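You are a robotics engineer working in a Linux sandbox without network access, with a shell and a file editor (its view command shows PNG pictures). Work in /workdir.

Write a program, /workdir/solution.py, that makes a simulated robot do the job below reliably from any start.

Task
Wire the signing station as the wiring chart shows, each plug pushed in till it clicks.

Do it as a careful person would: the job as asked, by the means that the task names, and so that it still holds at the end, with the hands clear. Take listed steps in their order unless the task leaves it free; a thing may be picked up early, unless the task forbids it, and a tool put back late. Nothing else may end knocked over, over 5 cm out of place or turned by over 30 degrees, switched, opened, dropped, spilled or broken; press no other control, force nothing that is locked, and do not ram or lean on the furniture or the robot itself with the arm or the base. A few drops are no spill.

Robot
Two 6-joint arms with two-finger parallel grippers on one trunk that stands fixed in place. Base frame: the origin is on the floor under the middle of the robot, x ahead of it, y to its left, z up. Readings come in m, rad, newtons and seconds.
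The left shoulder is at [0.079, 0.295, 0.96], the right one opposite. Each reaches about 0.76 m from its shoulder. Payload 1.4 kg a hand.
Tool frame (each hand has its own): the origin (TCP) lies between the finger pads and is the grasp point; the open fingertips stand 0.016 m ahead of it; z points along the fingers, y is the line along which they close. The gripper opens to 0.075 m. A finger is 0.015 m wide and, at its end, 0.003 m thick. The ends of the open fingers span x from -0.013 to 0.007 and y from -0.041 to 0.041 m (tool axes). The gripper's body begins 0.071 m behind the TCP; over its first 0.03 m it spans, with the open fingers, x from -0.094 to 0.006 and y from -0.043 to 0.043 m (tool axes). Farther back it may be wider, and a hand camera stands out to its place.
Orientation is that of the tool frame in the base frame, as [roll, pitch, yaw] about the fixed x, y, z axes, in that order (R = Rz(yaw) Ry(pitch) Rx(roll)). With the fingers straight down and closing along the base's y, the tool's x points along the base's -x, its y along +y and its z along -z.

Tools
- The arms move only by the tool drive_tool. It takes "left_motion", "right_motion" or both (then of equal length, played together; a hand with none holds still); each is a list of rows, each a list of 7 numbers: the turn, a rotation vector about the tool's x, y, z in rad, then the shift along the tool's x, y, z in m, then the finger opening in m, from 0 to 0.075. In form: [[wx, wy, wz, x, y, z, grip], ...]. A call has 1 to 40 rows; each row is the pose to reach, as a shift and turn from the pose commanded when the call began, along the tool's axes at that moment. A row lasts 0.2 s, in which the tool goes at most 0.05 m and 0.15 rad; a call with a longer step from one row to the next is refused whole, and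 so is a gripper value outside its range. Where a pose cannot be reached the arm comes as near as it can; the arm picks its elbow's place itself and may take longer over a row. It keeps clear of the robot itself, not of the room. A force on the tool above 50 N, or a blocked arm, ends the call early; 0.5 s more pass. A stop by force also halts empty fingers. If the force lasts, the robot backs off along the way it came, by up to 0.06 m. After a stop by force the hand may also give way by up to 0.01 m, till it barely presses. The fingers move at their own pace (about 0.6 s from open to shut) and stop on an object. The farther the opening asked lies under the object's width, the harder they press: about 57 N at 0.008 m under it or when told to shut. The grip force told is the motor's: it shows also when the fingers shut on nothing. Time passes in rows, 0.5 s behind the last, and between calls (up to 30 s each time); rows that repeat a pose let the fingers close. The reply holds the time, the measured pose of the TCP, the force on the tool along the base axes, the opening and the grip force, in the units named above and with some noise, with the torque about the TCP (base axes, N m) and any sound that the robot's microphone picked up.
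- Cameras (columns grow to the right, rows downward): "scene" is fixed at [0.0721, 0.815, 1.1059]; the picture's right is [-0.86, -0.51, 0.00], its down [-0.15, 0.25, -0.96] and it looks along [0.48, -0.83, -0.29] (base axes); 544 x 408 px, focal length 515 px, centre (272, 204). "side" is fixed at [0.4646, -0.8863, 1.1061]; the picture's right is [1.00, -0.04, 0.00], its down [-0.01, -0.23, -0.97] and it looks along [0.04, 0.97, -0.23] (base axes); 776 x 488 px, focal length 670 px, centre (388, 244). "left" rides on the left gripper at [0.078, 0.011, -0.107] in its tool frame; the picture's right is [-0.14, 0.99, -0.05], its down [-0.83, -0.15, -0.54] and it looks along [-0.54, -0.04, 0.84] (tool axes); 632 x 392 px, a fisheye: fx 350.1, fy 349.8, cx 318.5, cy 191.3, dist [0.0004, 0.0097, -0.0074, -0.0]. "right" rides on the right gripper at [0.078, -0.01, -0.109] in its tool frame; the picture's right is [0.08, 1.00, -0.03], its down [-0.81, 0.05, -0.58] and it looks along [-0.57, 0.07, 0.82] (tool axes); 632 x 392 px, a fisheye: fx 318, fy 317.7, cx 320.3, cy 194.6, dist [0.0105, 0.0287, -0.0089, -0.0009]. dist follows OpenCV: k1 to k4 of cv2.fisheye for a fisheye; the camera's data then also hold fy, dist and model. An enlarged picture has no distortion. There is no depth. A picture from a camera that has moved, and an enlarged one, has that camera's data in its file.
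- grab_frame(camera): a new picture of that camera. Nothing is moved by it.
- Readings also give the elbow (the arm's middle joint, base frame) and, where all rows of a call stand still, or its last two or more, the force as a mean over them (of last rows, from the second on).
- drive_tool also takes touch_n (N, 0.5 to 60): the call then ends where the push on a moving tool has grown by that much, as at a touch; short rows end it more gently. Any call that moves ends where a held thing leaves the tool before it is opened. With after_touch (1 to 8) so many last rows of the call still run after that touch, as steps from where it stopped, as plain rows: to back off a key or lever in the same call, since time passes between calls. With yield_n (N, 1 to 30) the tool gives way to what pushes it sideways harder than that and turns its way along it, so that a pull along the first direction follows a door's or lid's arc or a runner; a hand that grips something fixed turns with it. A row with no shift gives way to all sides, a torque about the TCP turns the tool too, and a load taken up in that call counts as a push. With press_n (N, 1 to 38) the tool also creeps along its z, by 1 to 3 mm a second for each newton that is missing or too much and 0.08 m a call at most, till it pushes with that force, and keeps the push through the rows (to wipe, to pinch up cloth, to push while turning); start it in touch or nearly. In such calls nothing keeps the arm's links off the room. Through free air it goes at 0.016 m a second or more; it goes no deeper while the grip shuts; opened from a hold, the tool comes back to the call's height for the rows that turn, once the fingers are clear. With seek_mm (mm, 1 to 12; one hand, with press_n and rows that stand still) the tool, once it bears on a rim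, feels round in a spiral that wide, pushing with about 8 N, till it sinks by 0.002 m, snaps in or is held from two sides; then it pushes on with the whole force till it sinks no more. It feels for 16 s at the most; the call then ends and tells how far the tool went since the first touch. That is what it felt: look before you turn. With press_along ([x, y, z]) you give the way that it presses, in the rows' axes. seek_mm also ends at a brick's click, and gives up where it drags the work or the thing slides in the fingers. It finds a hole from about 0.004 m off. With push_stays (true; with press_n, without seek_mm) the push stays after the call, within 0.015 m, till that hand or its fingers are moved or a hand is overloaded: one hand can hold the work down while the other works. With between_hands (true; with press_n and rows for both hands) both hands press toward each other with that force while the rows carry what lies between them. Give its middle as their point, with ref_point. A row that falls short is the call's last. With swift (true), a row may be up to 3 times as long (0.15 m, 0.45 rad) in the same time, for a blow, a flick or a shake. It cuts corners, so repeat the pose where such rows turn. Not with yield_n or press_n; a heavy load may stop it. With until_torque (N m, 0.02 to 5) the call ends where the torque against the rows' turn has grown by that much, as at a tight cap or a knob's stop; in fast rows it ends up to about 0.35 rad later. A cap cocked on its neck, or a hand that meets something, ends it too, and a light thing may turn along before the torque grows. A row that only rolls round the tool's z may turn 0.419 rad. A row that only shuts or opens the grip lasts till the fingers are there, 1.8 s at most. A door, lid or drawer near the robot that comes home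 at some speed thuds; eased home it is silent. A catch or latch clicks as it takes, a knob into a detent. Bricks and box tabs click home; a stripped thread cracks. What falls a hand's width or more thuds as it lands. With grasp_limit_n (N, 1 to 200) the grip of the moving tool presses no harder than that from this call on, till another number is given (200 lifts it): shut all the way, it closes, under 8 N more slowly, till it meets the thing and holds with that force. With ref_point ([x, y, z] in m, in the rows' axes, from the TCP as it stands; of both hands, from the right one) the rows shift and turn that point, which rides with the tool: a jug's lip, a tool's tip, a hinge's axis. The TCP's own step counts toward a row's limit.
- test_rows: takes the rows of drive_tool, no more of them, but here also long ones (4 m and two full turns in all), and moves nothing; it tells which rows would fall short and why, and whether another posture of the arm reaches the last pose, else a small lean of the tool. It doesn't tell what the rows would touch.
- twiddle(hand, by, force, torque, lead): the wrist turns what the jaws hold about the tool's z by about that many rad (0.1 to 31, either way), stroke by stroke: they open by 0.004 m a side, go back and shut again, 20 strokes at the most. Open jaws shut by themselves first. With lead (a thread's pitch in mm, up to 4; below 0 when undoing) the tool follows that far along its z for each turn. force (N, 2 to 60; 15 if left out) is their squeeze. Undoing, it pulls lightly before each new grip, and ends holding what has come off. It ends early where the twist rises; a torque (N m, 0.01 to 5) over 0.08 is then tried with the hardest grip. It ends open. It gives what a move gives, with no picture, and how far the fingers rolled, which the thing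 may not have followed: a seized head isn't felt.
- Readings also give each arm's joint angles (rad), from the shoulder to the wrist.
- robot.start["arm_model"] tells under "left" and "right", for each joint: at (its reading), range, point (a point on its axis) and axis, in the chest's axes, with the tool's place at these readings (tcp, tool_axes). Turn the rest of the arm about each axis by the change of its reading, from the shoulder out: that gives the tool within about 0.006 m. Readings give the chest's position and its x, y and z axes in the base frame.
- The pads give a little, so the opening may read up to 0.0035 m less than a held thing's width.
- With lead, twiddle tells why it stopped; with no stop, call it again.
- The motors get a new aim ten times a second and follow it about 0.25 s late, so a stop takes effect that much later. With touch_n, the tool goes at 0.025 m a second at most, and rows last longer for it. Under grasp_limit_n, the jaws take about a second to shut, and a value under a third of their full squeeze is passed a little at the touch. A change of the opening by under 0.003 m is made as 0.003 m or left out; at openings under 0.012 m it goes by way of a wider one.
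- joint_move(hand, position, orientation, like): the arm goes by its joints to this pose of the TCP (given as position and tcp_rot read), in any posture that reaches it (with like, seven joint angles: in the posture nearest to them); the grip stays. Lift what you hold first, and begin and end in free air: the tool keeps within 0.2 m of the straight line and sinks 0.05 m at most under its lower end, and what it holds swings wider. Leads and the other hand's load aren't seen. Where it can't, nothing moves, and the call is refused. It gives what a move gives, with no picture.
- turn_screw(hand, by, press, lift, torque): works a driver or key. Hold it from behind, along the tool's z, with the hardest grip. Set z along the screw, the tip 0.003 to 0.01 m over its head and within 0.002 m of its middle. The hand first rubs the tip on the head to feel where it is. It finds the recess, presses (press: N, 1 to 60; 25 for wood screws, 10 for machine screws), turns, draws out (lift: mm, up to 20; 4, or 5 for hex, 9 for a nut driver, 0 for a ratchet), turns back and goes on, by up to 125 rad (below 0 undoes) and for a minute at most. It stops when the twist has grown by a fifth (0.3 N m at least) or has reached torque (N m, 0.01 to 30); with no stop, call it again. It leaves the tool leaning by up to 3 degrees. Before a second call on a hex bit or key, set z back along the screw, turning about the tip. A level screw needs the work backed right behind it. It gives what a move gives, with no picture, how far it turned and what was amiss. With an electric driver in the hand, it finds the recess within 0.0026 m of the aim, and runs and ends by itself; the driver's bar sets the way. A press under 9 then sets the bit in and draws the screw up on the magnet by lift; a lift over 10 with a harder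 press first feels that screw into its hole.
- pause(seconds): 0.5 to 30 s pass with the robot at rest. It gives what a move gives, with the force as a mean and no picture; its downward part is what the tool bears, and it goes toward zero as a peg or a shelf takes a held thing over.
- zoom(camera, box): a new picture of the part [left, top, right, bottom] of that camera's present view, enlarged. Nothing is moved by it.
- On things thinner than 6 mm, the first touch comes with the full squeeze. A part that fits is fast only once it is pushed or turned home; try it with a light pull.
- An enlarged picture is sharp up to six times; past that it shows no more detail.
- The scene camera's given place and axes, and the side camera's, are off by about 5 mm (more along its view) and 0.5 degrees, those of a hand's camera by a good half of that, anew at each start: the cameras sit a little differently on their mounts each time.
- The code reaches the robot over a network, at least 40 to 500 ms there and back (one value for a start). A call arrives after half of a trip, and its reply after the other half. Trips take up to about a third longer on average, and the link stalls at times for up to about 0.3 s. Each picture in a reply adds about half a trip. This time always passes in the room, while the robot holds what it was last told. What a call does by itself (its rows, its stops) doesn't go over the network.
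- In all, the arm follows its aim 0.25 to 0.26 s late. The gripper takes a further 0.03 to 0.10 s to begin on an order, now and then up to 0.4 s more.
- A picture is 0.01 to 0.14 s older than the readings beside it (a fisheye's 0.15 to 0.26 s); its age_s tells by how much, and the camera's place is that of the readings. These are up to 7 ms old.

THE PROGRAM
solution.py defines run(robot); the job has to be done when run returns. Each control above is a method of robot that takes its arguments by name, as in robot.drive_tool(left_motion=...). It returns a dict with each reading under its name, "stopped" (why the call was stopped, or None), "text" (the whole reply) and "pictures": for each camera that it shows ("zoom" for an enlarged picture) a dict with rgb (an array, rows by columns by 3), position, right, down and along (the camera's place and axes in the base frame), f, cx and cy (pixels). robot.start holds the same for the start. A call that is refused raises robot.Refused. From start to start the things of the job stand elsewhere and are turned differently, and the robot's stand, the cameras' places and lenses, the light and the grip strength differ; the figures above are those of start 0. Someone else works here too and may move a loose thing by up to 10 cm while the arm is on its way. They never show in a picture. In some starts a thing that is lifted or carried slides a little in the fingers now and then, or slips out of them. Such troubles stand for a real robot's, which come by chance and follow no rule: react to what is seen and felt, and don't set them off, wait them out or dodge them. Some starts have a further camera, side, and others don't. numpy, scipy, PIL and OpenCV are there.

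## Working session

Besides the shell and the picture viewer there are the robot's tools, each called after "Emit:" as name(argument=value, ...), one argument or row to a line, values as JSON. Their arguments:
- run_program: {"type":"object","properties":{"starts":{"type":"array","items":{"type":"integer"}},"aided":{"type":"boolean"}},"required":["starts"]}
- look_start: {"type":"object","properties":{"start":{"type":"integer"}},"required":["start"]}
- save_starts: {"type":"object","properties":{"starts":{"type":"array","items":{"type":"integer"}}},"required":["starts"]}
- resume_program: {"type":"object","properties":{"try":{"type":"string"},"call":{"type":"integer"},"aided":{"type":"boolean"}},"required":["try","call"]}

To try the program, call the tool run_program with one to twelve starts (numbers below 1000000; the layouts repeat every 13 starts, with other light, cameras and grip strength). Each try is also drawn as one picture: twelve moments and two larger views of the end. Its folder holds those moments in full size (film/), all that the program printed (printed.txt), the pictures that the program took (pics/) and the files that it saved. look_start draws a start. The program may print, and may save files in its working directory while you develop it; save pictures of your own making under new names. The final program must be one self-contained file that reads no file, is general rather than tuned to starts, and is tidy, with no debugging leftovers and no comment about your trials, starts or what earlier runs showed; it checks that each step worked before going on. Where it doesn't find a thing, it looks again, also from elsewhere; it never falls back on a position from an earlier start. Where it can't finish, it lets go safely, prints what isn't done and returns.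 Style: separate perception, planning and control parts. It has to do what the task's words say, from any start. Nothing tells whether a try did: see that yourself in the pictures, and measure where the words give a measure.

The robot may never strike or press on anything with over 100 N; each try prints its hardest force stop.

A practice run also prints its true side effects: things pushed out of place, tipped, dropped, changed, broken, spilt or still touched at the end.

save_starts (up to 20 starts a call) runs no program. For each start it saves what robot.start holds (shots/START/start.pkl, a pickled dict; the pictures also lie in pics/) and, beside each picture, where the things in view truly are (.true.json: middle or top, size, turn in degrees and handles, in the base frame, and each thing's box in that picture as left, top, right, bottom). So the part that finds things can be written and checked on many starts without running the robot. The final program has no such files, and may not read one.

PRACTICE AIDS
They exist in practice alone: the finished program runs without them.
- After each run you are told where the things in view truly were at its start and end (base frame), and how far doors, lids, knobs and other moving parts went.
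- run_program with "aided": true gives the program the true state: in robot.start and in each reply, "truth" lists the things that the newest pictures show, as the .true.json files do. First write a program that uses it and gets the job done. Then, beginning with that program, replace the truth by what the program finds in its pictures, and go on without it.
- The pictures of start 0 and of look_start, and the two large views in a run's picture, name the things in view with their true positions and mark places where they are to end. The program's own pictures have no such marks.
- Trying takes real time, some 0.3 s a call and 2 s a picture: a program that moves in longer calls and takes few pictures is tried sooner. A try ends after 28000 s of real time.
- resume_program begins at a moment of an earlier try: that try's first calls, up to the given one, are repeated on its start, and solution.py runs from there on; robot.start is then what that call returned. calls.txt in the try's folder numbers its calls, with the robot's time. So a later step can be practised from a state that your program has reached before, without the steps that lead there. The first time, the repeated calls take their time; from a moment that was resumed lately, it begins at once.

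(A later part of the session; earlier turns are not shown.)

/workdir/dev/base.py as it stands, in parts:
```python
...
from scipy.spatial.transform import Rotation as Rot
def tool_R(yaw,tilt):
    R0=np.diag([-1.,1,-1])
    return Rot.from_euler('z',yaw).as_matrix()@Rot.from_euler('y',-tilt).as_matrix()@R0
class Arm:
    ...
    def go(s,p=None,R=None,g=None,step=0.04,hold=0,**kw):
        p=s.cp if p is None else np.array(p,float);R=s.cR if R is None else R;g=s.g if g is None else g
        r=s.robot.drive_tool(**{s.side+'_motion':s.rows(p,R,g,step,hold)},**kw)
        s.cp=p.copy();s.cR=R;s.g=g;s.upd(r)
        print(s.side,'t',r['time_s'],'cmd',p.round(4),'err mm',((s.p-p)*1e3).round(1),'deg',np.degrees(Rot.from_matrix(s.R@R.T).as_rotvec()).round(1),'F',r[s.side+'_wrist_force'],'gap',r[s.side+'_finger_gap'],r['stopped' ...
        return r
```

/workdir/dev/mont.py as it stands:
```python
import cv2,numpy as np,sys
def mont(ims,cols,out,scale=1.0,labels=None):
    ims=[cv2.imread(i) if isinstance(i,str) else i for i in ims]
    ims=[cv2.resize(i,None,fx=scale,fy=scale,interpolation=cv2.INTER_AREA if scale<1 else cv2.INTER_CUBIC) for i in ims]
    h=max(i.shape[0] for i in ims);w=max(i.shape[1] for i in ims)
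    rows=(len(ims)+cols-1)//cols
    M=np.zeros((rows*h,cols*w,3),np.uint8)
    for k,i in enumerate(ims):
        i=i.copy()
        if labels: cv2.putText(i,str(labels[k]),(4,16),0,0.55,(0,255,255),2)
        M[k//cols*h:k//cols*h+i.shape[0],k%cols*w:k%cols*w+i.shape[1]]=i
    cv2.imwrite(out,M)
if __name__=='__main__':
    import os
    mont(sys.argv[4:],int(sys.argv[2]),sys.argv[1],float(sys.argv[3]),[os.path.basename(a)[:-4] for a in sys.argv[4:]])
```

```bash
cd /workdir; ls -R runs/003_start0; cut -c1-900 runs/003_start0/printed.txt; cat runs/003_start0/calls.txt | cut -c1-200
```

```text
runs/003_start0:
calls.txt
film
film.png
log.pkl
pics
printed.txt
solution.py

runs/003_start0/film:
00_0s.png
01_0s.png
02_5s.png
03_5s.png
04_5s.png
05_5s.png
06_11s.png
07_11s.png
08_11s.png
09_11s.png
10_12s.png
11_12s.png

runs/003_start0/pics:
000_left.json
000_left.png
000_right.json
000_right.png
000_scene.json
000_scene.png
000_side.json
000_side.png
002_left.json
002_left.png
004_left.json
004_left.png
005_zoom.json
005_zoom.png
007_zoom.json
007_zoom.png
009_right.json
009_right.png
010_zoom.json
010_zoom.png
['Refused', 'start']
left t 1.8 cmd [0.42 0.12 0.86] err mm [-8.1  0.4  3.6] deg [-0.3  2.2 -1.7] F [0.5, -0.7, 0.9] gap 0.0749 None []
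1.15165114402771
time_s: 1.8
left_position: [0.4119, 0.1204, 0.8636]
left_tcp_rot: [3.14, 0.484, -2.972]
left_wrist_force: [0.5, -0.7, 0.9]
left_wrist_torque: [0.04, 0.03, 0.0]
left_finger_gap: 0.0749
left_gripper_force: 0.1
left_joint angles: [0.536, 0.349, 0.0, 1.906, 0.51, 1.878, 0.646]
left_elbow: [0.1551, 0.244, 1.2079]
right_position: [0.287, -0.4266, 0.9715]
right_tcp_rot: [-3.134, -0.009, 3.128]
right_wrist_force: [0.4, 0.3, -0.1]
right_wrist_torque: [0.01, 0.03, -0.01]
right_finger_gap: 0.0749
right_gripper_force: 0.0
right_joint angles: [-0.433, 0.108, 0.0, 1.747, 1.292, 1.581, -0.419]
right_elbow: [0.1041, -0.32, 1.2217]
left joints allow a turn about the tool's z of: [2.793, -1.396]
chest position: [0.0, -0.0001, 0.9599]
chest axes: [[1.0, 0.0, 0.0], [0.0, 1.0, 0.0], [0.0, 0.0, 1.0]]
['stopped', 'text', 'time_s', 'left_position', 'left_tcp_rot', 'left_wrist_force', 'left_wrist_torque', 'left_finger_gap', 'left_gripper_force', 'left_joint angles', 'left_elbow', 'right_position', 'right_tcp_rot', 'right_wrist_force', 'right_wrist_torque', 'right_finger_gap', 'right_gripper_force', 'right_joint angles', 'right_elbow', "left joints allow a turn about the tool's z of", 'chest position', 'chest axes', 'truth', 'pictures']
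1.1906344890594482
taken
['stopped', 'text', 'taken', 'truth', 'pictures']
left t 4.1 cmd [0.46 0.12 0.8 ] err mm [-12.9   6.8  -2.4] deg [1.  1.9 0.8] F [-1.8, 1.5, -0.5] gap 0.0749 None []
1.2122342586517334
3.00 times; it has an f, cx and cy of its own
{'position': array([0.3332, 0.1105, 0.8558]), 'right': array([-0.1051,  0.9874,  0.1184]), 'down': array([ 0.4764, -0.0544,  0.8775]), 'along': array([ 0.8729,  0.1487, -0.4647]), 'f': 1051.0, 'cx': 324.3, 'cy': 352.7, 'age_s': 0.196} (632, 632, 3)
{'position': array([0.3332, 0.1105, 0.8558]), 'right': array([-0.1051,  0.9874,  0.1184]), 'down': array([ 0.4764, -0.0544,  0.8775]), 'along': array([ 0.8729,  0.1487, -0.4647]), 'f': 403.0, 'cx': 320.7, 'cy': 375.6, 'age_s': 0.189} (632, 632, 3)
right t 9.7 cmd [ 0.52 -0.12  0.8 ] err mm [-10.5  -2.1  -0.1] deg [-0.3  1.7  1.2] F [-3.5, -0.7, 0.1] gap 0.0749 None []
{'stopped': None, 'text': 'left hand would fall short: row 2 (row 2: the arm would meet the other arm; short by 0.473 m and 0.0 rad; no clear posture reaches the last pose from here)', 'left hand would fall short': 'row 2 (row 2: the arm would meet the other arm; short by 0.473 m and 0.0 rad; no clear posture reaches the last pose from here)', 'truth': [{'name': 'white lead', 'centre': [0.279, 0.134, 0.741], 'corners': [[0.299, -0.003, 0.744], [0.404, 0.004, 0.743], [0.322, 0.331, 0.743], [0.241, 0.263, 0.74]], 'top_z': 0.744}, {'name': 'white plug', 'centre': [0.427, 0.011, 0.743], 'size': [0.017, 0.011, 0.051], 'yaw': -75.0, 'tilt': 90, 'foot_top_z': [0.738, 0.749]}, {'name': 'white plug', 'centre': [0.339, 0.348, 0.743], 'size': [0.017, 0.011, 0.051], 'yaw': -45.0, 'tilt': 90, 'foot_top_z': [0.738, 0.749]}, {'name': 'yellow lead', 'centre': [0.377, 0.261, 0.741], 'corners': [[0.405, 0
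1 1.8 s drive_tool
2 2.3 s grab_frame
3 4.1 s drive_tool
4 4.5 s grab_frame
5 5.4 s zoom
6 6.2 s zoom
7 9.7 s drive_tool
8 10.3 s grab_frame
9 11.1 s zoom
10 11.9 s test_rows
```

```bash
cd /workdir; P=runs/003_start0/pics; python3 dev/mont.py v/a.png 3 1.0 $P/002_left.png $P/004_left.png $P/009_right.png $P/005_zoom.png $P/007_zoom.png $P/010_zoom.png
```

```text
(no output)
```

View /workdir/v/a.png

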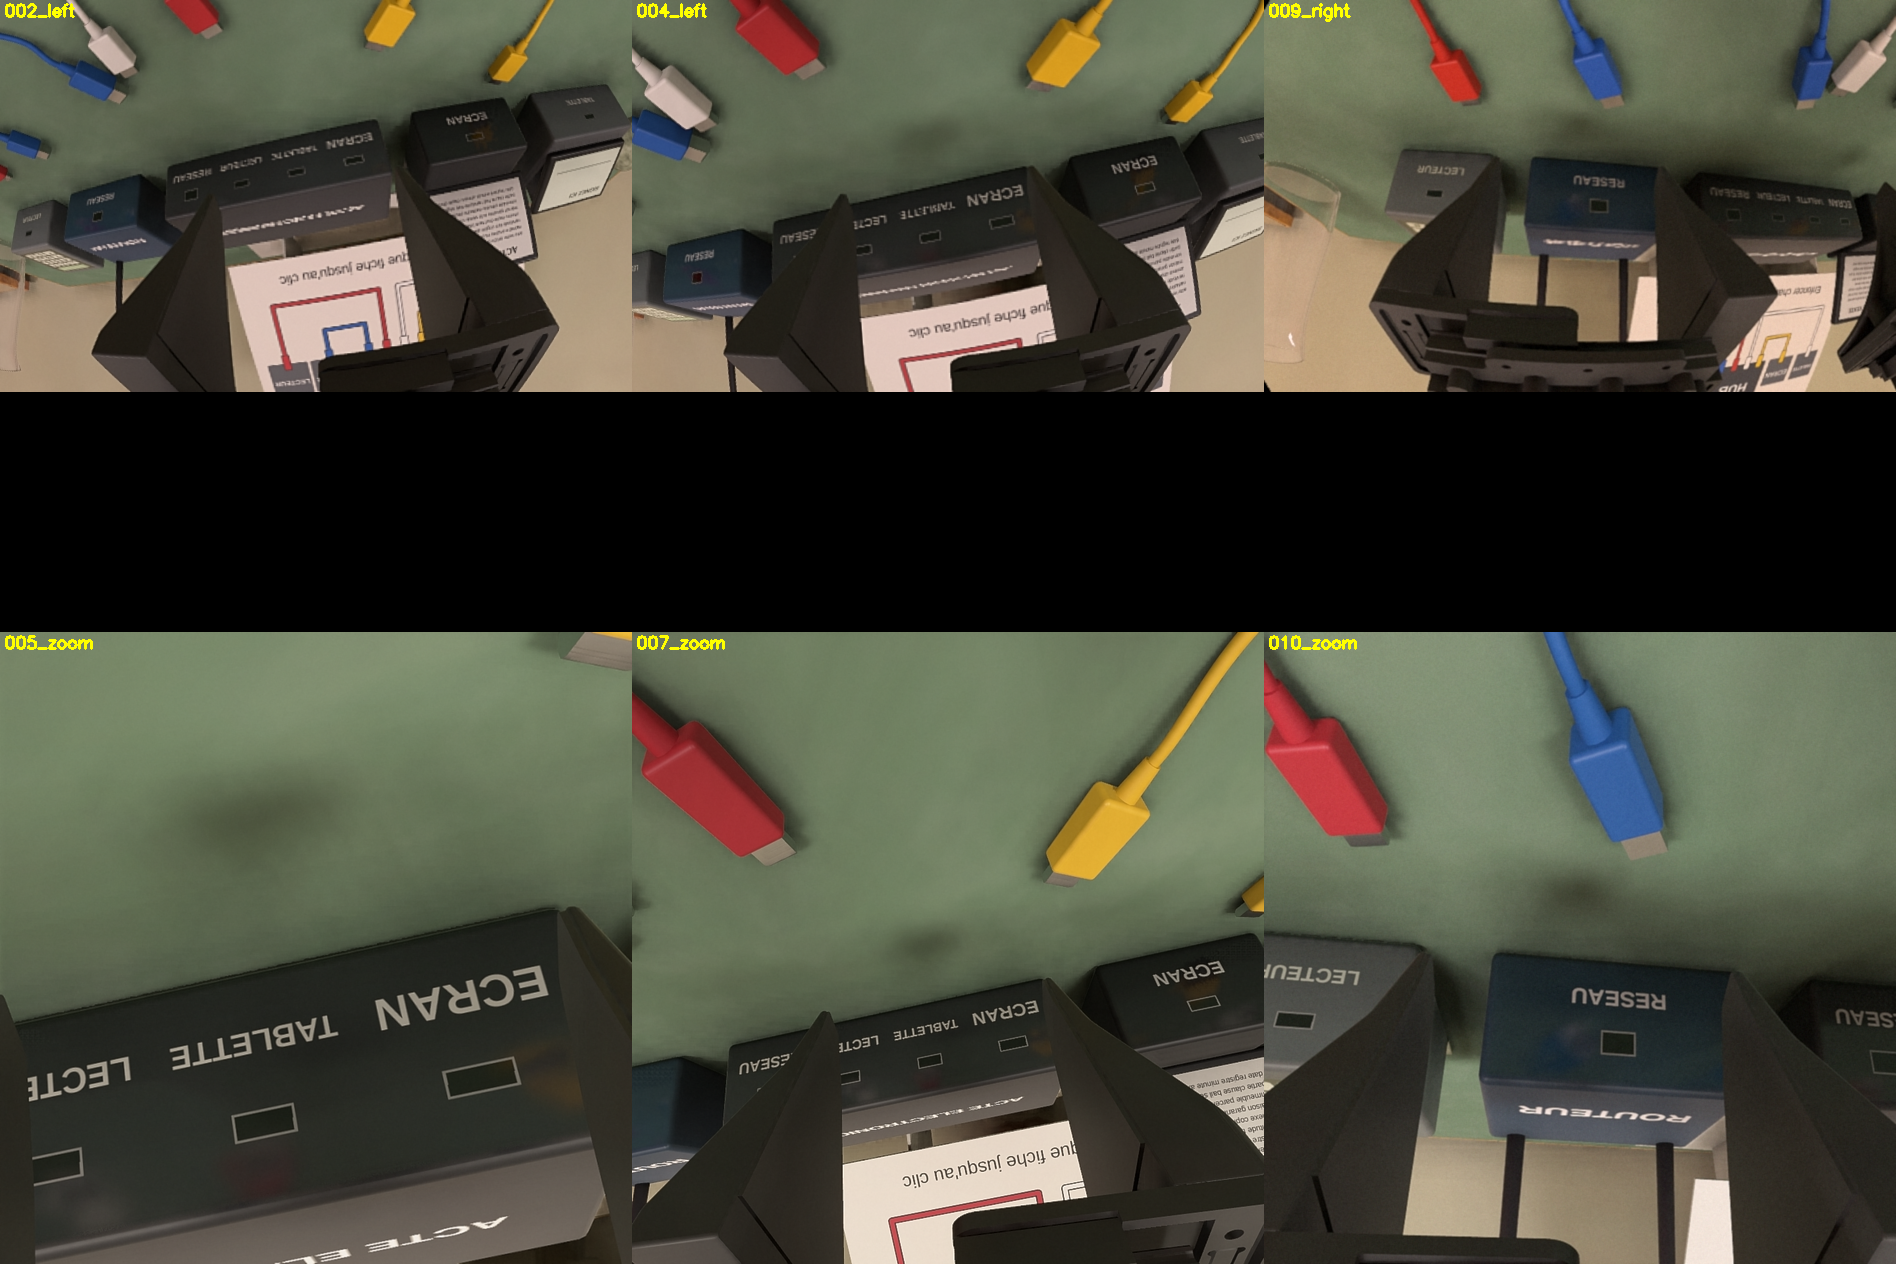

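```bash
cd /workdir; sed -i 's/^        print(s.side,.t.,r.*$/        LOG.append(dict(kind="move",side=s.side,cp=s.cp.copy(),cR=s.cR.copy(),kw=kw,r={k:v for k,v in r.items() if k!="pictures"}))/; s/^def tool_R/LOG=[]\ndef tool_R/' dev/base.py
cat >> dev/base.py <<'E'
def shot(robot,cam,box=None,tag=''):
    r=robot.grab_frame(camera=cam) if box is None else robot.zoom(camera=cam,box=[int(b) for b in box])
    p=list(r['pictures'].values())[0]
    LOG.append(dict(kind='pic',cam=cam,box=box,pic=p,tag=tag,truth=r.get('truth')))
    return p
E
cat dev/base.py > solution.py; cat >> solution.py <<'E'
def run(robot):
    L=Arm(robot,'left');Rr=Arm(robot,'right')
    LOG.append(dict(kind='start',r=robot.start))
    rng=np.random.default_rng(0)
    o=np.array([0.55,0.13,0.738]);yaw=0.2;Rs=Rot.from_euler('z',yaw).as_matrix()
    try:
        for A,sg in ((L,1),(Rr,-1)):
            home=(A.cp.copy(),A.cR.copy())
            for x,y,z,yw,t in [(-.15,.15,.22,0,10),(-.08,.2,.2,0,0),(-.05,.05,.18,0,0),(-.12,.25,.1,-25,25),(-.12,.05,.1,25,25),(-.1,.0,.08,0,25),(-.06,.0,.05,0,30),(-.08,.14,.06,0,30),(-.08,.26,.06,0,30),(-.2,.26,.05,-30,30),(-.2,.1,.05,30,30),(-.2,.1,.05,0,30)]:
                A.go(o+Rs@[x,sg*y,z],tool_R(yaw+sg*np.radians(yw),np.radians(t)),hold=1)
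                shot(robot,A.side,[0,0,632,392])
            shot(robot,A.side)
            # fingers
            for g in (0.075,0.05,0.035,0.017,0.0):
                A.go(g=g,hold=4); shot(robot,A.side,[160,40,480,360],'fingers')
            A.go(g=0.075)
            c=o+Rs@[-.08,0,.065];R=tool_R(yaw,np.radians(30))
            A.go(c,R)
            for k in range(14):
                A.go(c+rng.normal(size=3)*[.008,.015,.008],Rot.from_rotvec(rng.normal(size=3)*.04).as_matrix()@R,hold=1)
                shot(robot,A.side,[80,0,552,392],'local')
            c=o+Rs@[-.12,sg*.1,.12]
            A.go(c,R)
            for ax in range(6):
                for k in [1,2,3,4,5,4,3,2,1,0,-1,-2,-3,-4,-5,-4,-3,-2,-1,0]:
                    v=np.zeros(6);v[ax]=k*(.005 if ax<3 else .025)
                    A.go(c+v[:3],Rot.from_rotvec(v[3:]).as_matrix()@R,hold=2)
            A.go(*home)
    finally:
        pickle.dump(LOG,open('log.pkl','wb'))
E
```

```text
(no output)
```

Emit:
run_program(
  starts=[0],
  aided=true,
)

```text
start 0: the program ran to its end; ended at 591 s after 374 calls; force stops 0; side effects: none; picture: runs/004_start0/film.png
truly, at the start (base frame, m): white lead middle [0.279, 0.134, 0.741]; white plug middle [0.427, 0.011, 0.743], turned -75.0 degrees; white plug middle [0.339, 0.348, 0.743], turned -45.0 degrees; yellow lead middle [0.377, 0.261, 0.741]; yellow plug middle [0.428, 0.187, 0.744], turned -108.0 degrees; yellow plug middle [0.463, 0.299, 0.744], turned -100.0 degrees; red lead middle [0.358, -0.11, 0.74]; red plug middle [0.407, 0.068, 0.743], turned -65.0 degrees; red plug middle [0.525, -0.189, 0.743], turned -65.0 degrees; blue lead middle [0.414, -0.107, 0.741]; blue plug middle [0.449, -0.013, 0.745], turned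 -51.0 degrees; blue plug middle [0.499, -0.117, 0.745], turned -50.0 degrees
truly, at the end (base frame, m): white lead middle [0.279, 0.134, 0.741]; white plug middle [0.427, 0.011, 0.743], turned -75.0 degrees; white plug middle [0.339, 0.348, 0.743], turned -45.0 degrees; yellow lead middle [0.377, 0.261, 0.741]; yellow plug middle [0.428, 0.187, 0.744], turned -108.0 degrees; yellow plug middle [0.463, 0.299, 0.744], turned -100.0 degrees; red lead middle [0.358, -0.11, 0.74]; red plug middle [0.407, 0.068, 0.743], turned -65.0 degrees; red plug middle [0.525, -0.189, 0.743], turned -65.0 degrees; blue lead middle [0.414, -0.107, 0.741]; blue plug middle [0.449, -0.013, 0.745], turned -51.0 degrees; blue plug middle [0.499, -0.117, 0.745], turned -50.0 degrees
```

```bash
cd /workdir; df -h . | tail -1; du -sh runs/004*; cat > dev/kin.py <<'E'
import numpy as np
from scipy.spatial.transform import Rotation as Rot
IDX=[0,1,3,4,5,6]
def rv(w): return Rot.from_rotvec(w).as_matrix()
def lg(R): return Rot.from_matrix(R).as_rotvec()
class Kin:
    def __init__(s,start,side):
        m=start['arm_model'][side];c=np.array(start['chest position'])
        s.q0=np.array(m['at'])[IDX];s.ax=np.array(m['axis'])[IDX];s.ax/=np.linalg.norm(s.ax,axis=1)[:,None]
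        s.pt=np.array(m['point'])[IDX]+c;s.p0=np.array(m['tcp'])+c
        s.R0=Rot.from_matrix(np.array(m['tool_axes']).T).as_matrix();s.rng=np.array(m['range'])[IDX]
    def fk(s,q,full=False):
        R=np.eye(3);t=np.zeros(3);A=[];P=[]
        for a,p,d in zip(s.ax,s.pt,q-s.q0):
            A.append(R@a);P.append(R@p+t)
            Ri=rv(a*d);t=t+R@(p-Ri@p);R=R@Ri
        p=R@s.p0+t;A=np.array(A);P=np.array(P)
        J=np.vstack([np.cross(A,p-P).T,A.T])
        if full: return p,R@s.R0,J,A,P
        return p,R@s.R0,J
    def ik(s,p,R,q):
        q=q.copy()
        for i in range(30):
            a,B,J=s.fk(q);e=np.r_[p-a,lg(R@B.T)]
            if np.abs(e).max()<1e-7:break
            d=np.linalg.solve(J.T@J+1e-6*np.eye(6),J.T@e);q+=d*min(1,.3/np.abs(d).max())
        return q
E
cat > dev/an1.py <<'E'
import sys,pickle; sys.path.insert(0,'dev')
from kin import *
np.set_printoptions(linewidth=200,suppress=True,precision=3)
LOG=pickle.load(open('runs/004_start0/log.pkl','rb'));st=LOG[0]['r']
import cv2
img=np.full((1200,1600,3),255,np.uint8)
for si,side in enumerate(('left','right')):
    K=Kin(st,side);Q=[];QC=[];T=[];E=[]
    for e in LOG:
        if e['kind']=='move' and e['side']==side:
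            r=e['r'];q=np.array(r[side+'_joint angles'])[IDX]
            p,R,J=K.fk(q);pm=np.array(r[side+'_position']);Rm=Rot.from_euler('xyz',r[side+'_tcp_rot']).as_matrix()
            E.append(np.r_[pm-p,lg(Rm@R.T)])
            Q.append(q);QC.append(K.ik(e['cp'],e['cR'],q));T.append(J.T@np.r_[r[side+'_wrist_force'],r[side+'_wrist_torque']])
    Q,QC,T,E=map(np.array,(Q,QC,T,E))
    print(side,'fk err',E.mean(0)*1e3,E.std(0)*1e3)
    D=QC-Q
    for j in range(6):
        k=np.polyfit(D[:,j],T[:,j],1);print(j,'k',k,'res',np.std(T[:,j]-np.polyval(k,D[:,j])).round(3),'range',np.percentile(D[:,j],[2,50,98]))
        y0=100+200*j;x0=si*800
        cv2.line(img,(x0,y0),(x0+800,y0),(200,200,200))
        for v,c in ((D[:,j],(0,0,255)),(np.clip(QC[:,j]-QC[35,j],-.1,.1)/2,(255,0,0)),(np.clip(Q[:,j]-QC[35,j],-.1,.1)/2,(0,160,0))):
            cv2.polylines(img,[np.c_[x0+np.arange(len(v))*5,y0-v*2000].astype(np.int32)],False,c,1,cv2.LINE_AA)
cv2.imwrite('v/a.png',img)
E
python3 dev/an1.py; python3 -c "import matplotlib" 
```

```text
/dev/vda        252G  1.6G   80G   2% /
113M	runs/004_start0
left fk err [-0.011  0.104  0.149 -0.117 -0.265 -0.177] [0.276 0.276 0.288 0.877 1.153 1.144]
0 k [-14.117   0.234] res 0.227 range [-0.002  0.015  0.027]
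1 k [3.999 0.192] res 0.318 range [-0.055 -0.033  0.015]
2 k [-29.873   1.151] res 0.583 range [-0.015  0.04   0.058]
3 k [21.901  0.315] res 0.412 range [-0.039 -0.016  0.018]
4 k [ 2.33  -0.004] res 0.105 range [-0.019 -0.009  0.017]
5 k [-3.952 -0.03 ] res 0.06 range [-0.023 -0.014  0.012]
right fk err [ 0.004  0.102  0.141  0.082 -0.04  -0.204] [0.271 0.264 0.3   0.89  0.96  1.087]
0 k [ 0.054 -0.028] res 0.252 range [0.065 0.135 0.252]
1 k [-0.203  0.172] res 0.35 range [0.251 0.517 0.694]
2 k [-0.456 -0.253] res 0.794 range [-1.199 -0.714 -0.345]
3 k [ 0.348 -0.076] res 0.489 range [0.128 0.361 0.679]
4 k [ 0.204 -0.001] res 0.108 range [-0.044  0.02   0.105]
5 k [ 0.058 -0.018] res 0.065 range [0.089 0.15  0.196]Traceback (most recent call last):
  File "<string>", line 1, in <module>
    import matplotlib
ModuleNotFoundError: No module named 'matplotlib'
```

View /workdir/v/a.png

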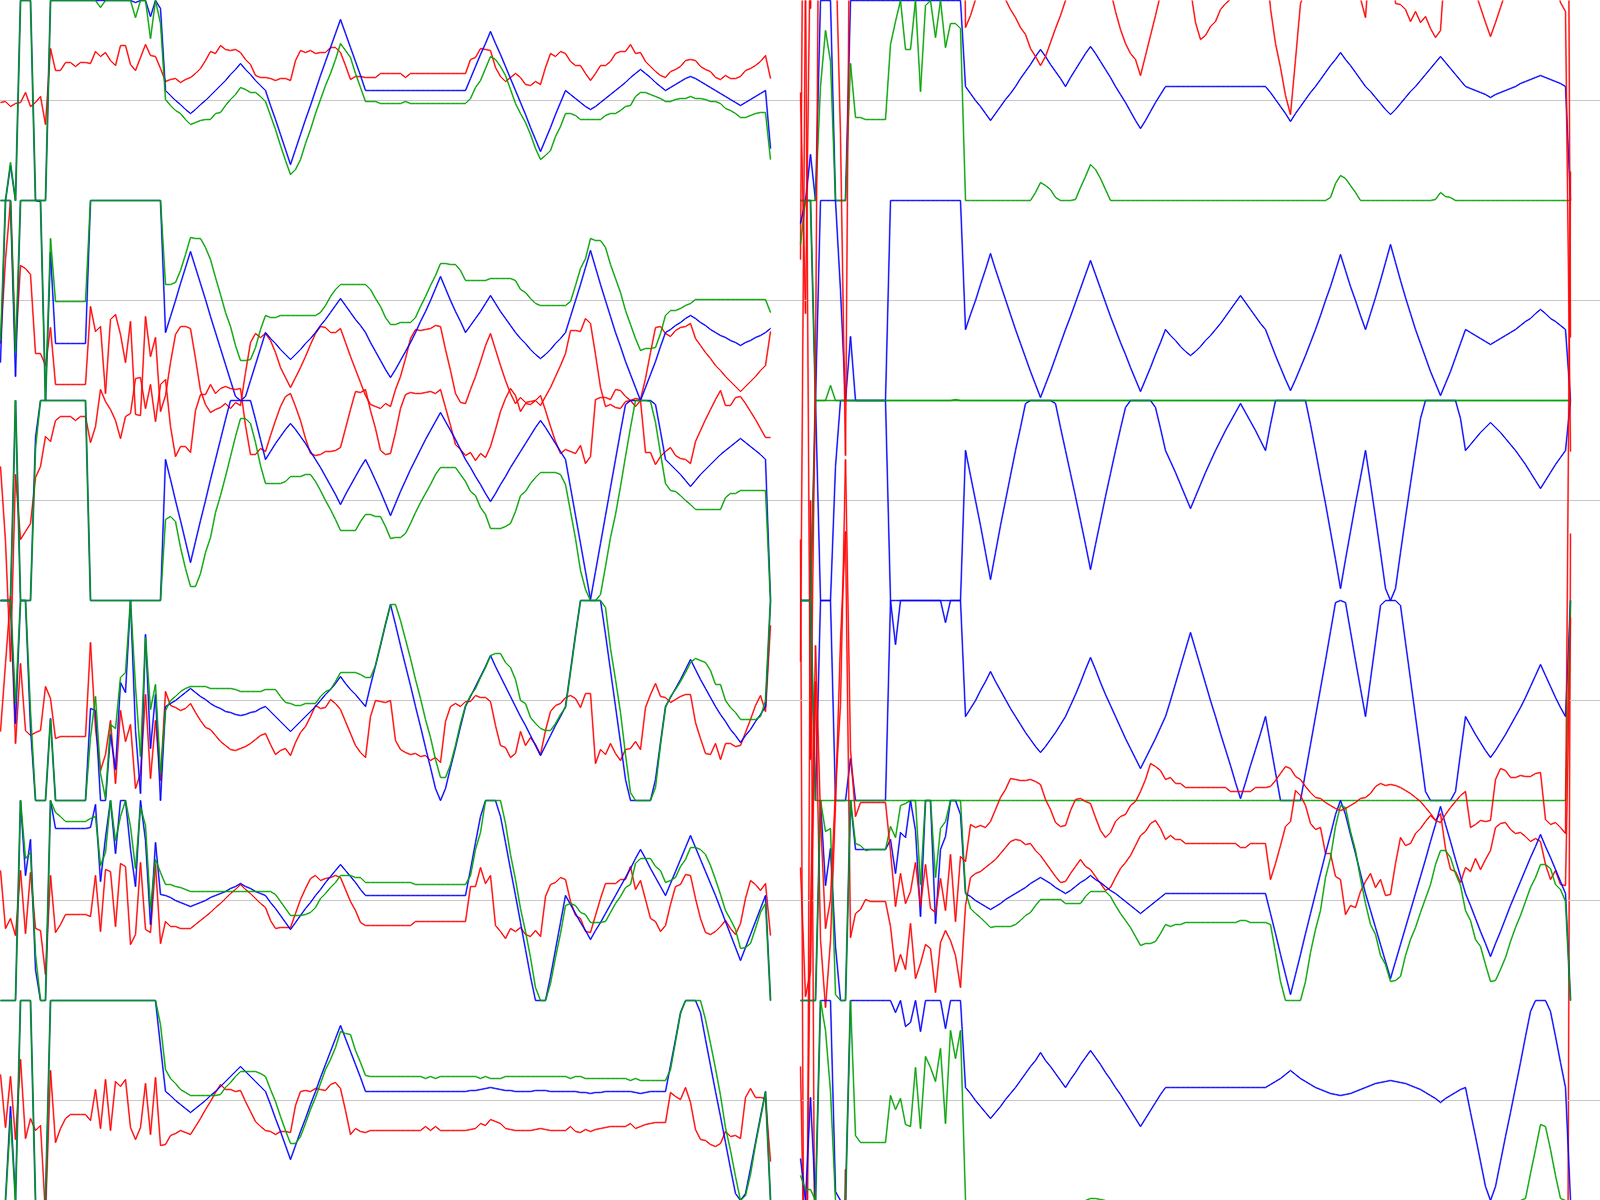

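```bash
cd /workdir; cat > dev/an2.py <<'E'
import sys,pickle; sys.path.insert(0,'dev')
from kin import *
np.set_printoptions(linewidth=200,suppress=True,precision=3)
LOG=pickle.load(open('runs/004_start0/log.pkl','rb'));st=LOG[0]['r']
base=None
for side in ('left','right'):
  k=0
  for e in LOG:
    if e['kind']=='move' and e['side']==side:
        r=e['r'];k+=1
        keys={a for a in r if not a.startswith(('left_','right_','chest','time','text','truth','stopped')) and 'joints allow' not in a}
        if k<14 or keys or r['stopped']: print(side,k,r['time_s'],e['cp'],(np.array(r[side+'_position'])-e['cp'])*1e3,r['stopped'],{a:r[a] for a in keys})
  if side=='left': print()
E
python3 dev/an2.py | cut -c1-330 | head -36
```

```text
left 1 1.8 [0.373 0.247 0.958] [-0.29 -2.21 -2.6 ] None {}
left 2 4.5 [0.432 0.31  0.938] [-0.061  1.58   2.1  ] None {}
left 3 7.4 [0.491 0.169 0.918] [-0.763  0.53   2.8  ] None {}
left 4 10.7 [0.383 0.351 0.838] [-4.025  1.524 -5.1  ] None {}
left 5 14.3 [0.422 0.155 0.838] [-2.259 -1.963  1.7  ] None {}
left 6 17.1 [0.452 0.11  0.818] [-3.993  6.367  1.9  ] None {}
left 7 19.6 [0.491 0.118 0.788] [-6.996 -1.28   1.1  ] None {}
left 8 22.3 [0.444 0.251 0.798] [-3.281  1.684 -7.5  ] None {}
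left 9 25.1 [0.42  0.369 0.798] [-1.941  2.576 -6.2  ] None {}
left 10 27.9 [0.302 0.345 0.788] [ 7.667  3.217 -0.8  ] None {'left hand out of reach, approached as far as the arm can': "row 5 (row 5: the arm would meet the robot's body; short by 0.006 m and 0.035 rad)"}
left 11 31.8 [0.334 0.188 0.788] [10.28   0.927  1.6  ] None {}
left 12 34.9 [0.334 0.188 0.788] [ 7.98   3.127 -3.3  ] None {}
left 13 38.6 [0.334 0.188 0.788] [ 8.08   3.027 -3.3  ] None {}

right 1 297.8 [ 0.433 -0.047  0.958] [0.21 1.11 4.1 ] None {}
right 2 299.9 [ 0.511 -0.082  0.938] [-55.729  26.807  23.9  ] None {'right hand out of reach, approached as far as the arm can': 'row 1 (row 1: joint 4 at its end (1 is at the shoulder); short by 0.008 m and 0.017 rad)'}
right 3 302.2 [0.511 0.071 0.918] [ -59.33  -120.363   37.7  ] None {'right hand out of reach, approached as far as the arm can': 'row 1 (row 1: joint 4 at its end (1 is at the shoulder); short by 0.03 m and 0.0 rad)'}
right 4 305.7 [ 0.482 -0.139  0.838] [ -52.359 -119.143   17.1  ] None {}
right 5 309.3 [0.442 0.057 0.838] [ -49.825 -114.456   25.6  ] None {}
right 6 312.2 [0.452 0.11  0.818] [ -49.293 -122.633   28.5  ] None {}
right 7 314.6 [0.491 0.118 0.788] [ -49.296 -117.78    33.5  ] None {}
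right 8 317.4 [ 0.499 -0.023  0.798] [ -46.408 -117.797   22.1  ] None {}
right 9 320.1 [ 0.523 -0.141  0.798] [ -47.349 -117.589   21.4  ] None {}
right 10 323.2 [ 0.406 -0.165  0.788] [ -40.141 -114.749   10.   ] None {}
right 11 327.2 [ 0.374 -0.008  0.788] [ -41.454 -111.959   14.8  ] None {}
right 12 330.2 [ 0.374 -0.008  0.788] [ -42.754 -115.059    9.1  ] None {}
right 13 334.1 [ 0.374 -0.008  0.788] [ -42.554 -114.759    9.2  ] None {}
```

```bash
cd /workdir; cat > dev/an3.py <<'E'
import sys,pickle; sys.path.insert(0,'dev')
from mont import *
LOG=pickle.load(open('runs/004_start0/log.pkl','rb'))
P=[e for e in LOG if e['kind']=='pic']
ids=[0,1,2,8,15,16,35,39,40]
mont([P[i]['pic']['rgb'][::-1,::-1,::-1].copy() for i in ids],3,'v/a.png',1.0,ids)
print([(i,P[i]['pic']['f']) for i in ids])
E
python3 dev/an3.py
```

```text
[(0, 206.3), (1, 206.3), (2, 206.3), (8, 206.3), (15, 587.7), (16, 587.7), (35, 147.3), (39, 147.3), (40, 147.3)]
```

View /workdir/v/a.png

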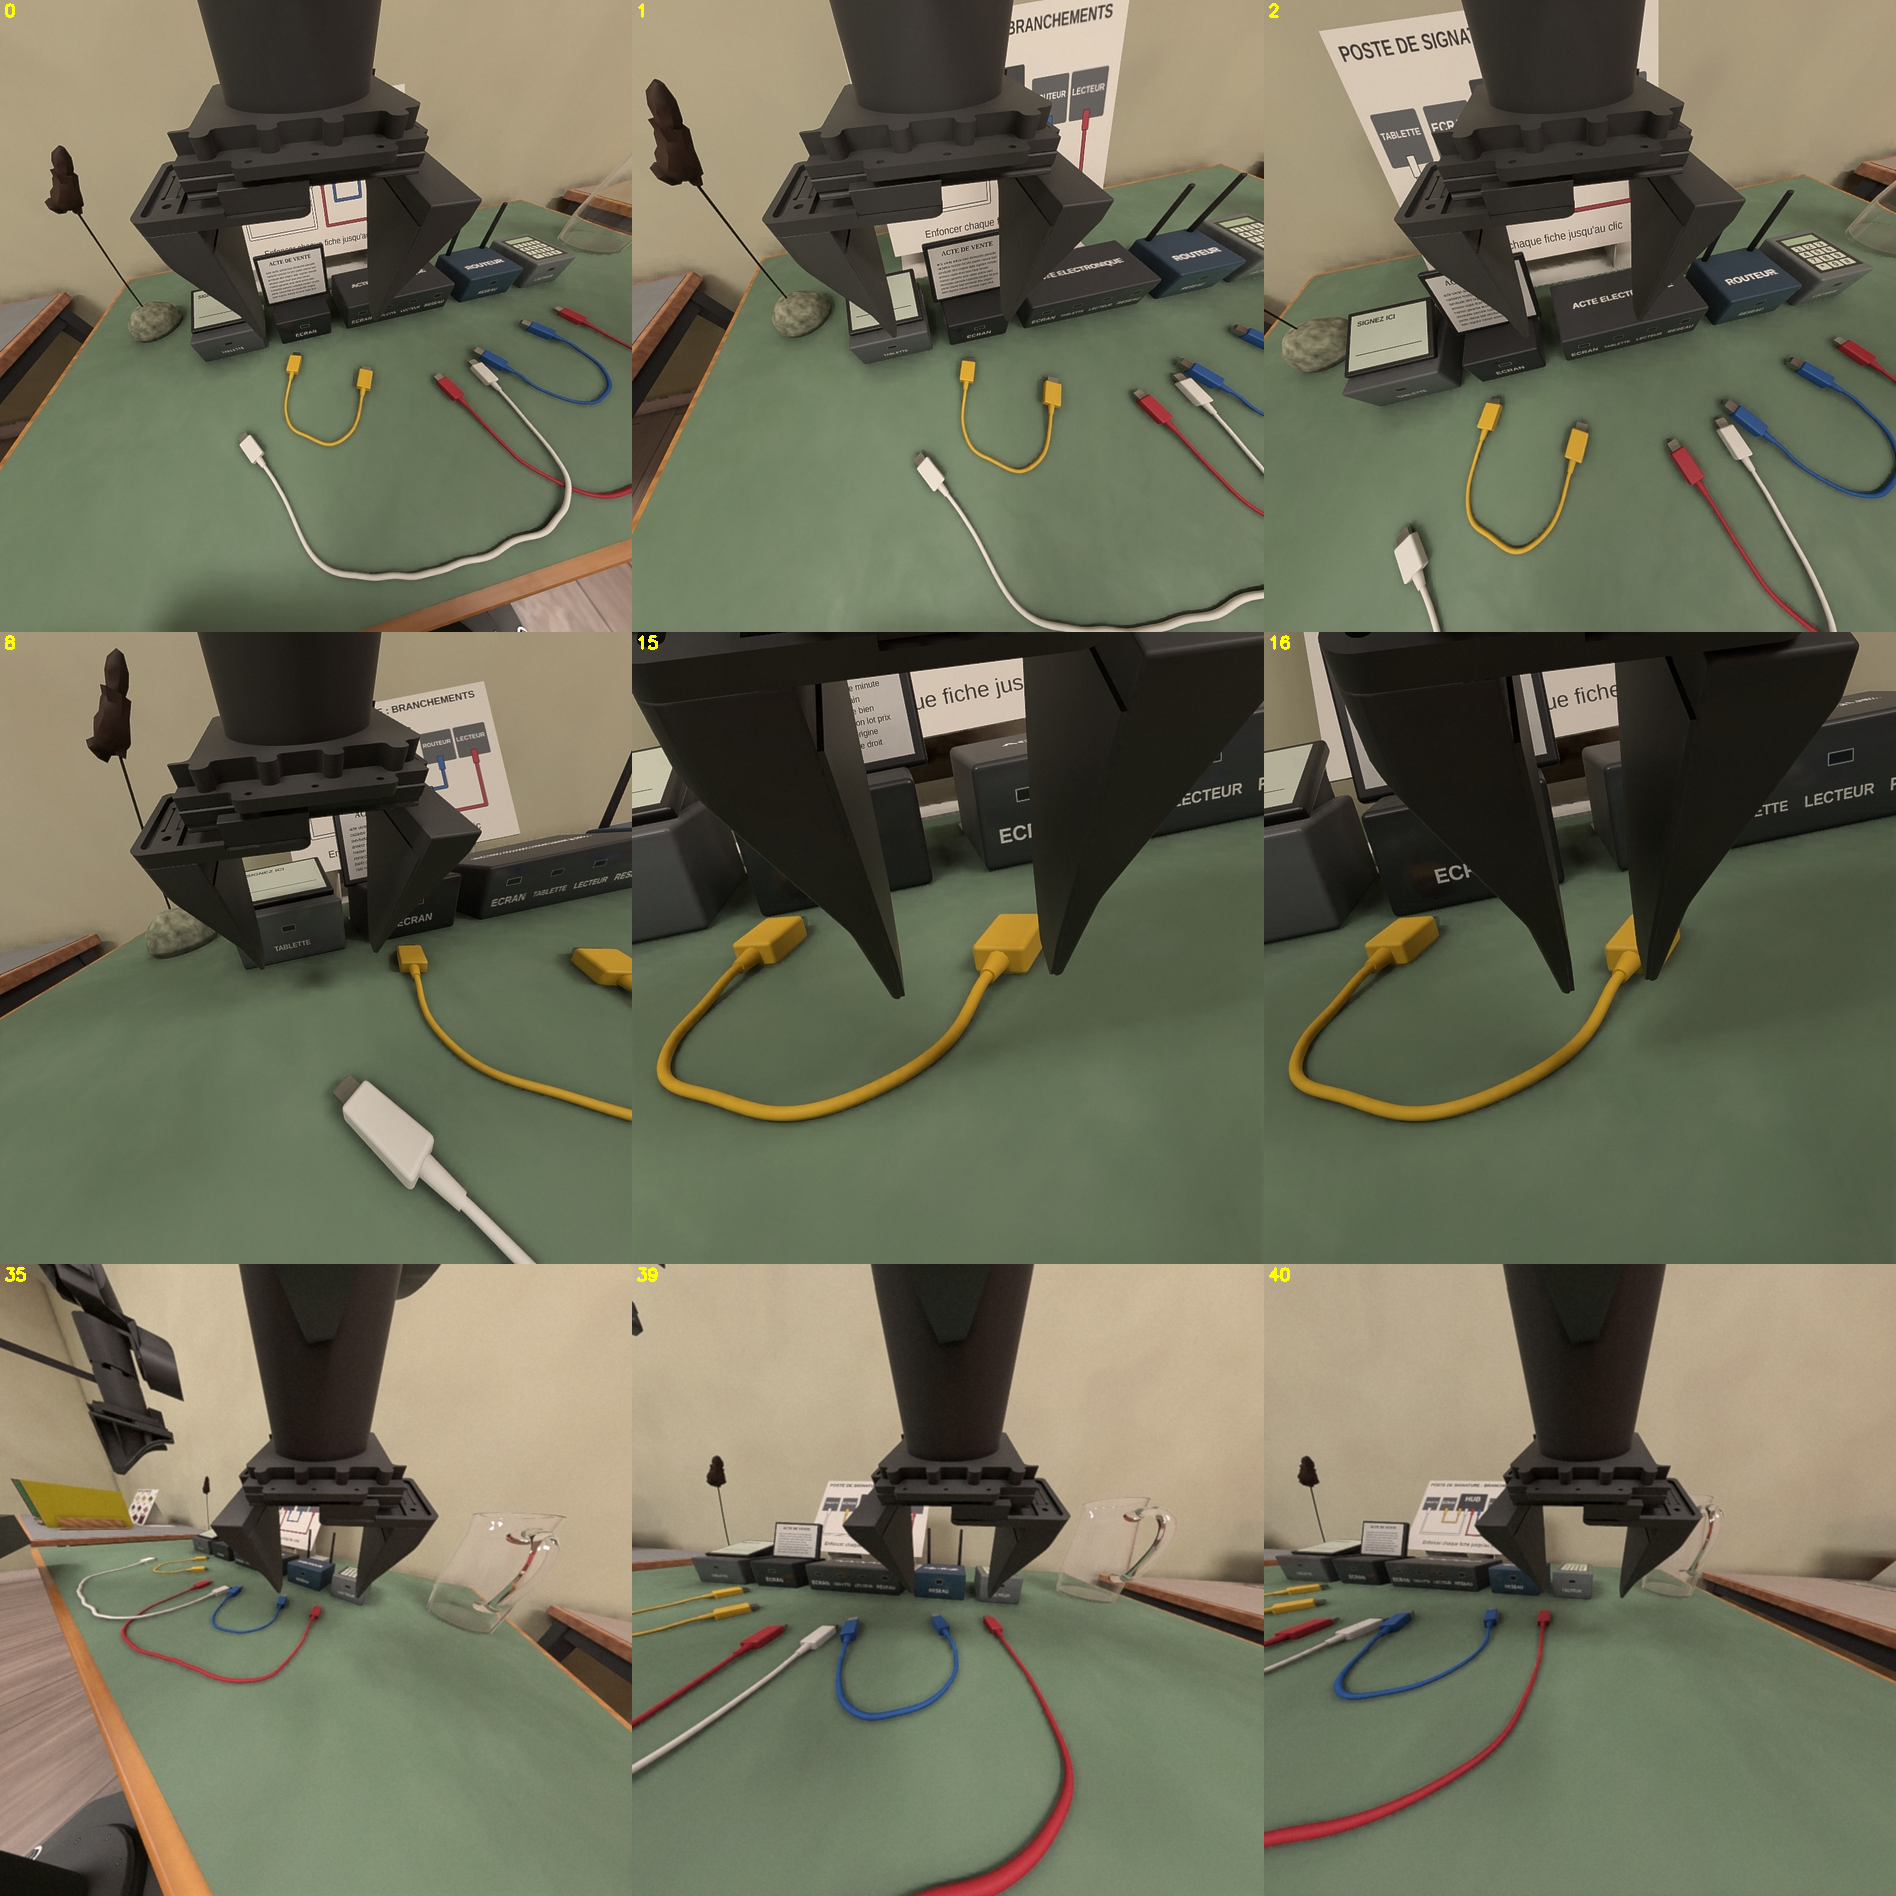

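```bash
cd /workdir; cat > dev/geo.py <<'E'
import sys,pickle,cv2; sys.path.insert(0,'/workdir/dev')
from kin import *
from mont import mont
from scipy.optimize import least_squares
np.set_printoptions(linewidth=200,suppress=True,precision=4)
def camR(p): return Rot.from_matrix(np.c_[p['right'],p['down'],p['along']]).as_matrix()
def proj(p,c,R,X):
    Y=(X-c)@R
    return np.stack([p['f']*Y[...,0]/Y[...,2]+p['cx'],p['f']*Y[...,1]/Y[...,2]+p['cy']],-1)
E
cat > dev/an4.py <<'E'
from geo import *
LOG=pickle.load(open('runs/004_start0/log.pkl','rb'))
P=[e['pic'] for e in LOG if e['kind']=='pic']
X=np.array([[.339,.348,.743],[.463,.299,.744],[.428,.187,.744],[.407,.068,.743],[.427,.011,.743],[.449,-.013,.745],[.499,-.117,.745],[.525,-.189,.743]])
U={2:[(147,548),(225,415),(313,444),(422,462),(471,440),(480,416),(544,373),(591,351)],0:[(251,447),(293,364),(365,380),(449,388),(485,373),(489,359),(541,330),(571,316)]}
out=[]
for i,u in U.items():
    p=P[i];u=631-np.array(u,float);R0=camR(p)
    s=least_squares(lambda v:np.r_[(proj(p,p['position']+v[:3],rv(v[3:])@R0,X)-u).ravel(),v[:3]/.01],np.zeros(6))
    print(s.x[:3],np.degrees(s.x[3:]),np.abs(s.fun).max())
    c=p['position']+s.x[:3];R=rv(s.x[3:])@R0
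    for z in (0,0.05):
        yy,xx=np.meshgrid(.4-np.arange(1600)*.0005,.12-np.arange(320)*.0005)
        G=np.stack([xx,yy,0*xx+z],-1)@rv([0,0,np.radians(15)]).T+[.55,.1,.738]
        m=proj(p,c,R,G).astype(np.float32);im=cv2.remap(p['rgb'][...,::-1].copy(),m,None,cv2.INTER_CUBIC)
        im=(255*(im/255.)**.6).astype(np.uint8)
        for k in range(0,1600,100): cv2.line(im,(k,0),(k,12),(0,255,255));cv2.putText(im,str(400-k//2),(k+2,22),0,.4,(0,255,255))
        for k in range(40,320,100): cv2.line(im,(0,k),(1600,k),(0,255,255))
        out.append(im)
mont(out,1,'v/a.png')
E
python3 dev/an4.py
```

```text
[-0.0141 -0.004  -0.0052] [ 2.5351 -3.0819 -3.3208] 3.1035408860959137
[-0.0058 -0.0012 -0.0048] [ 2.5464 -1.5918 -3.1615] 2.906212191242588
```

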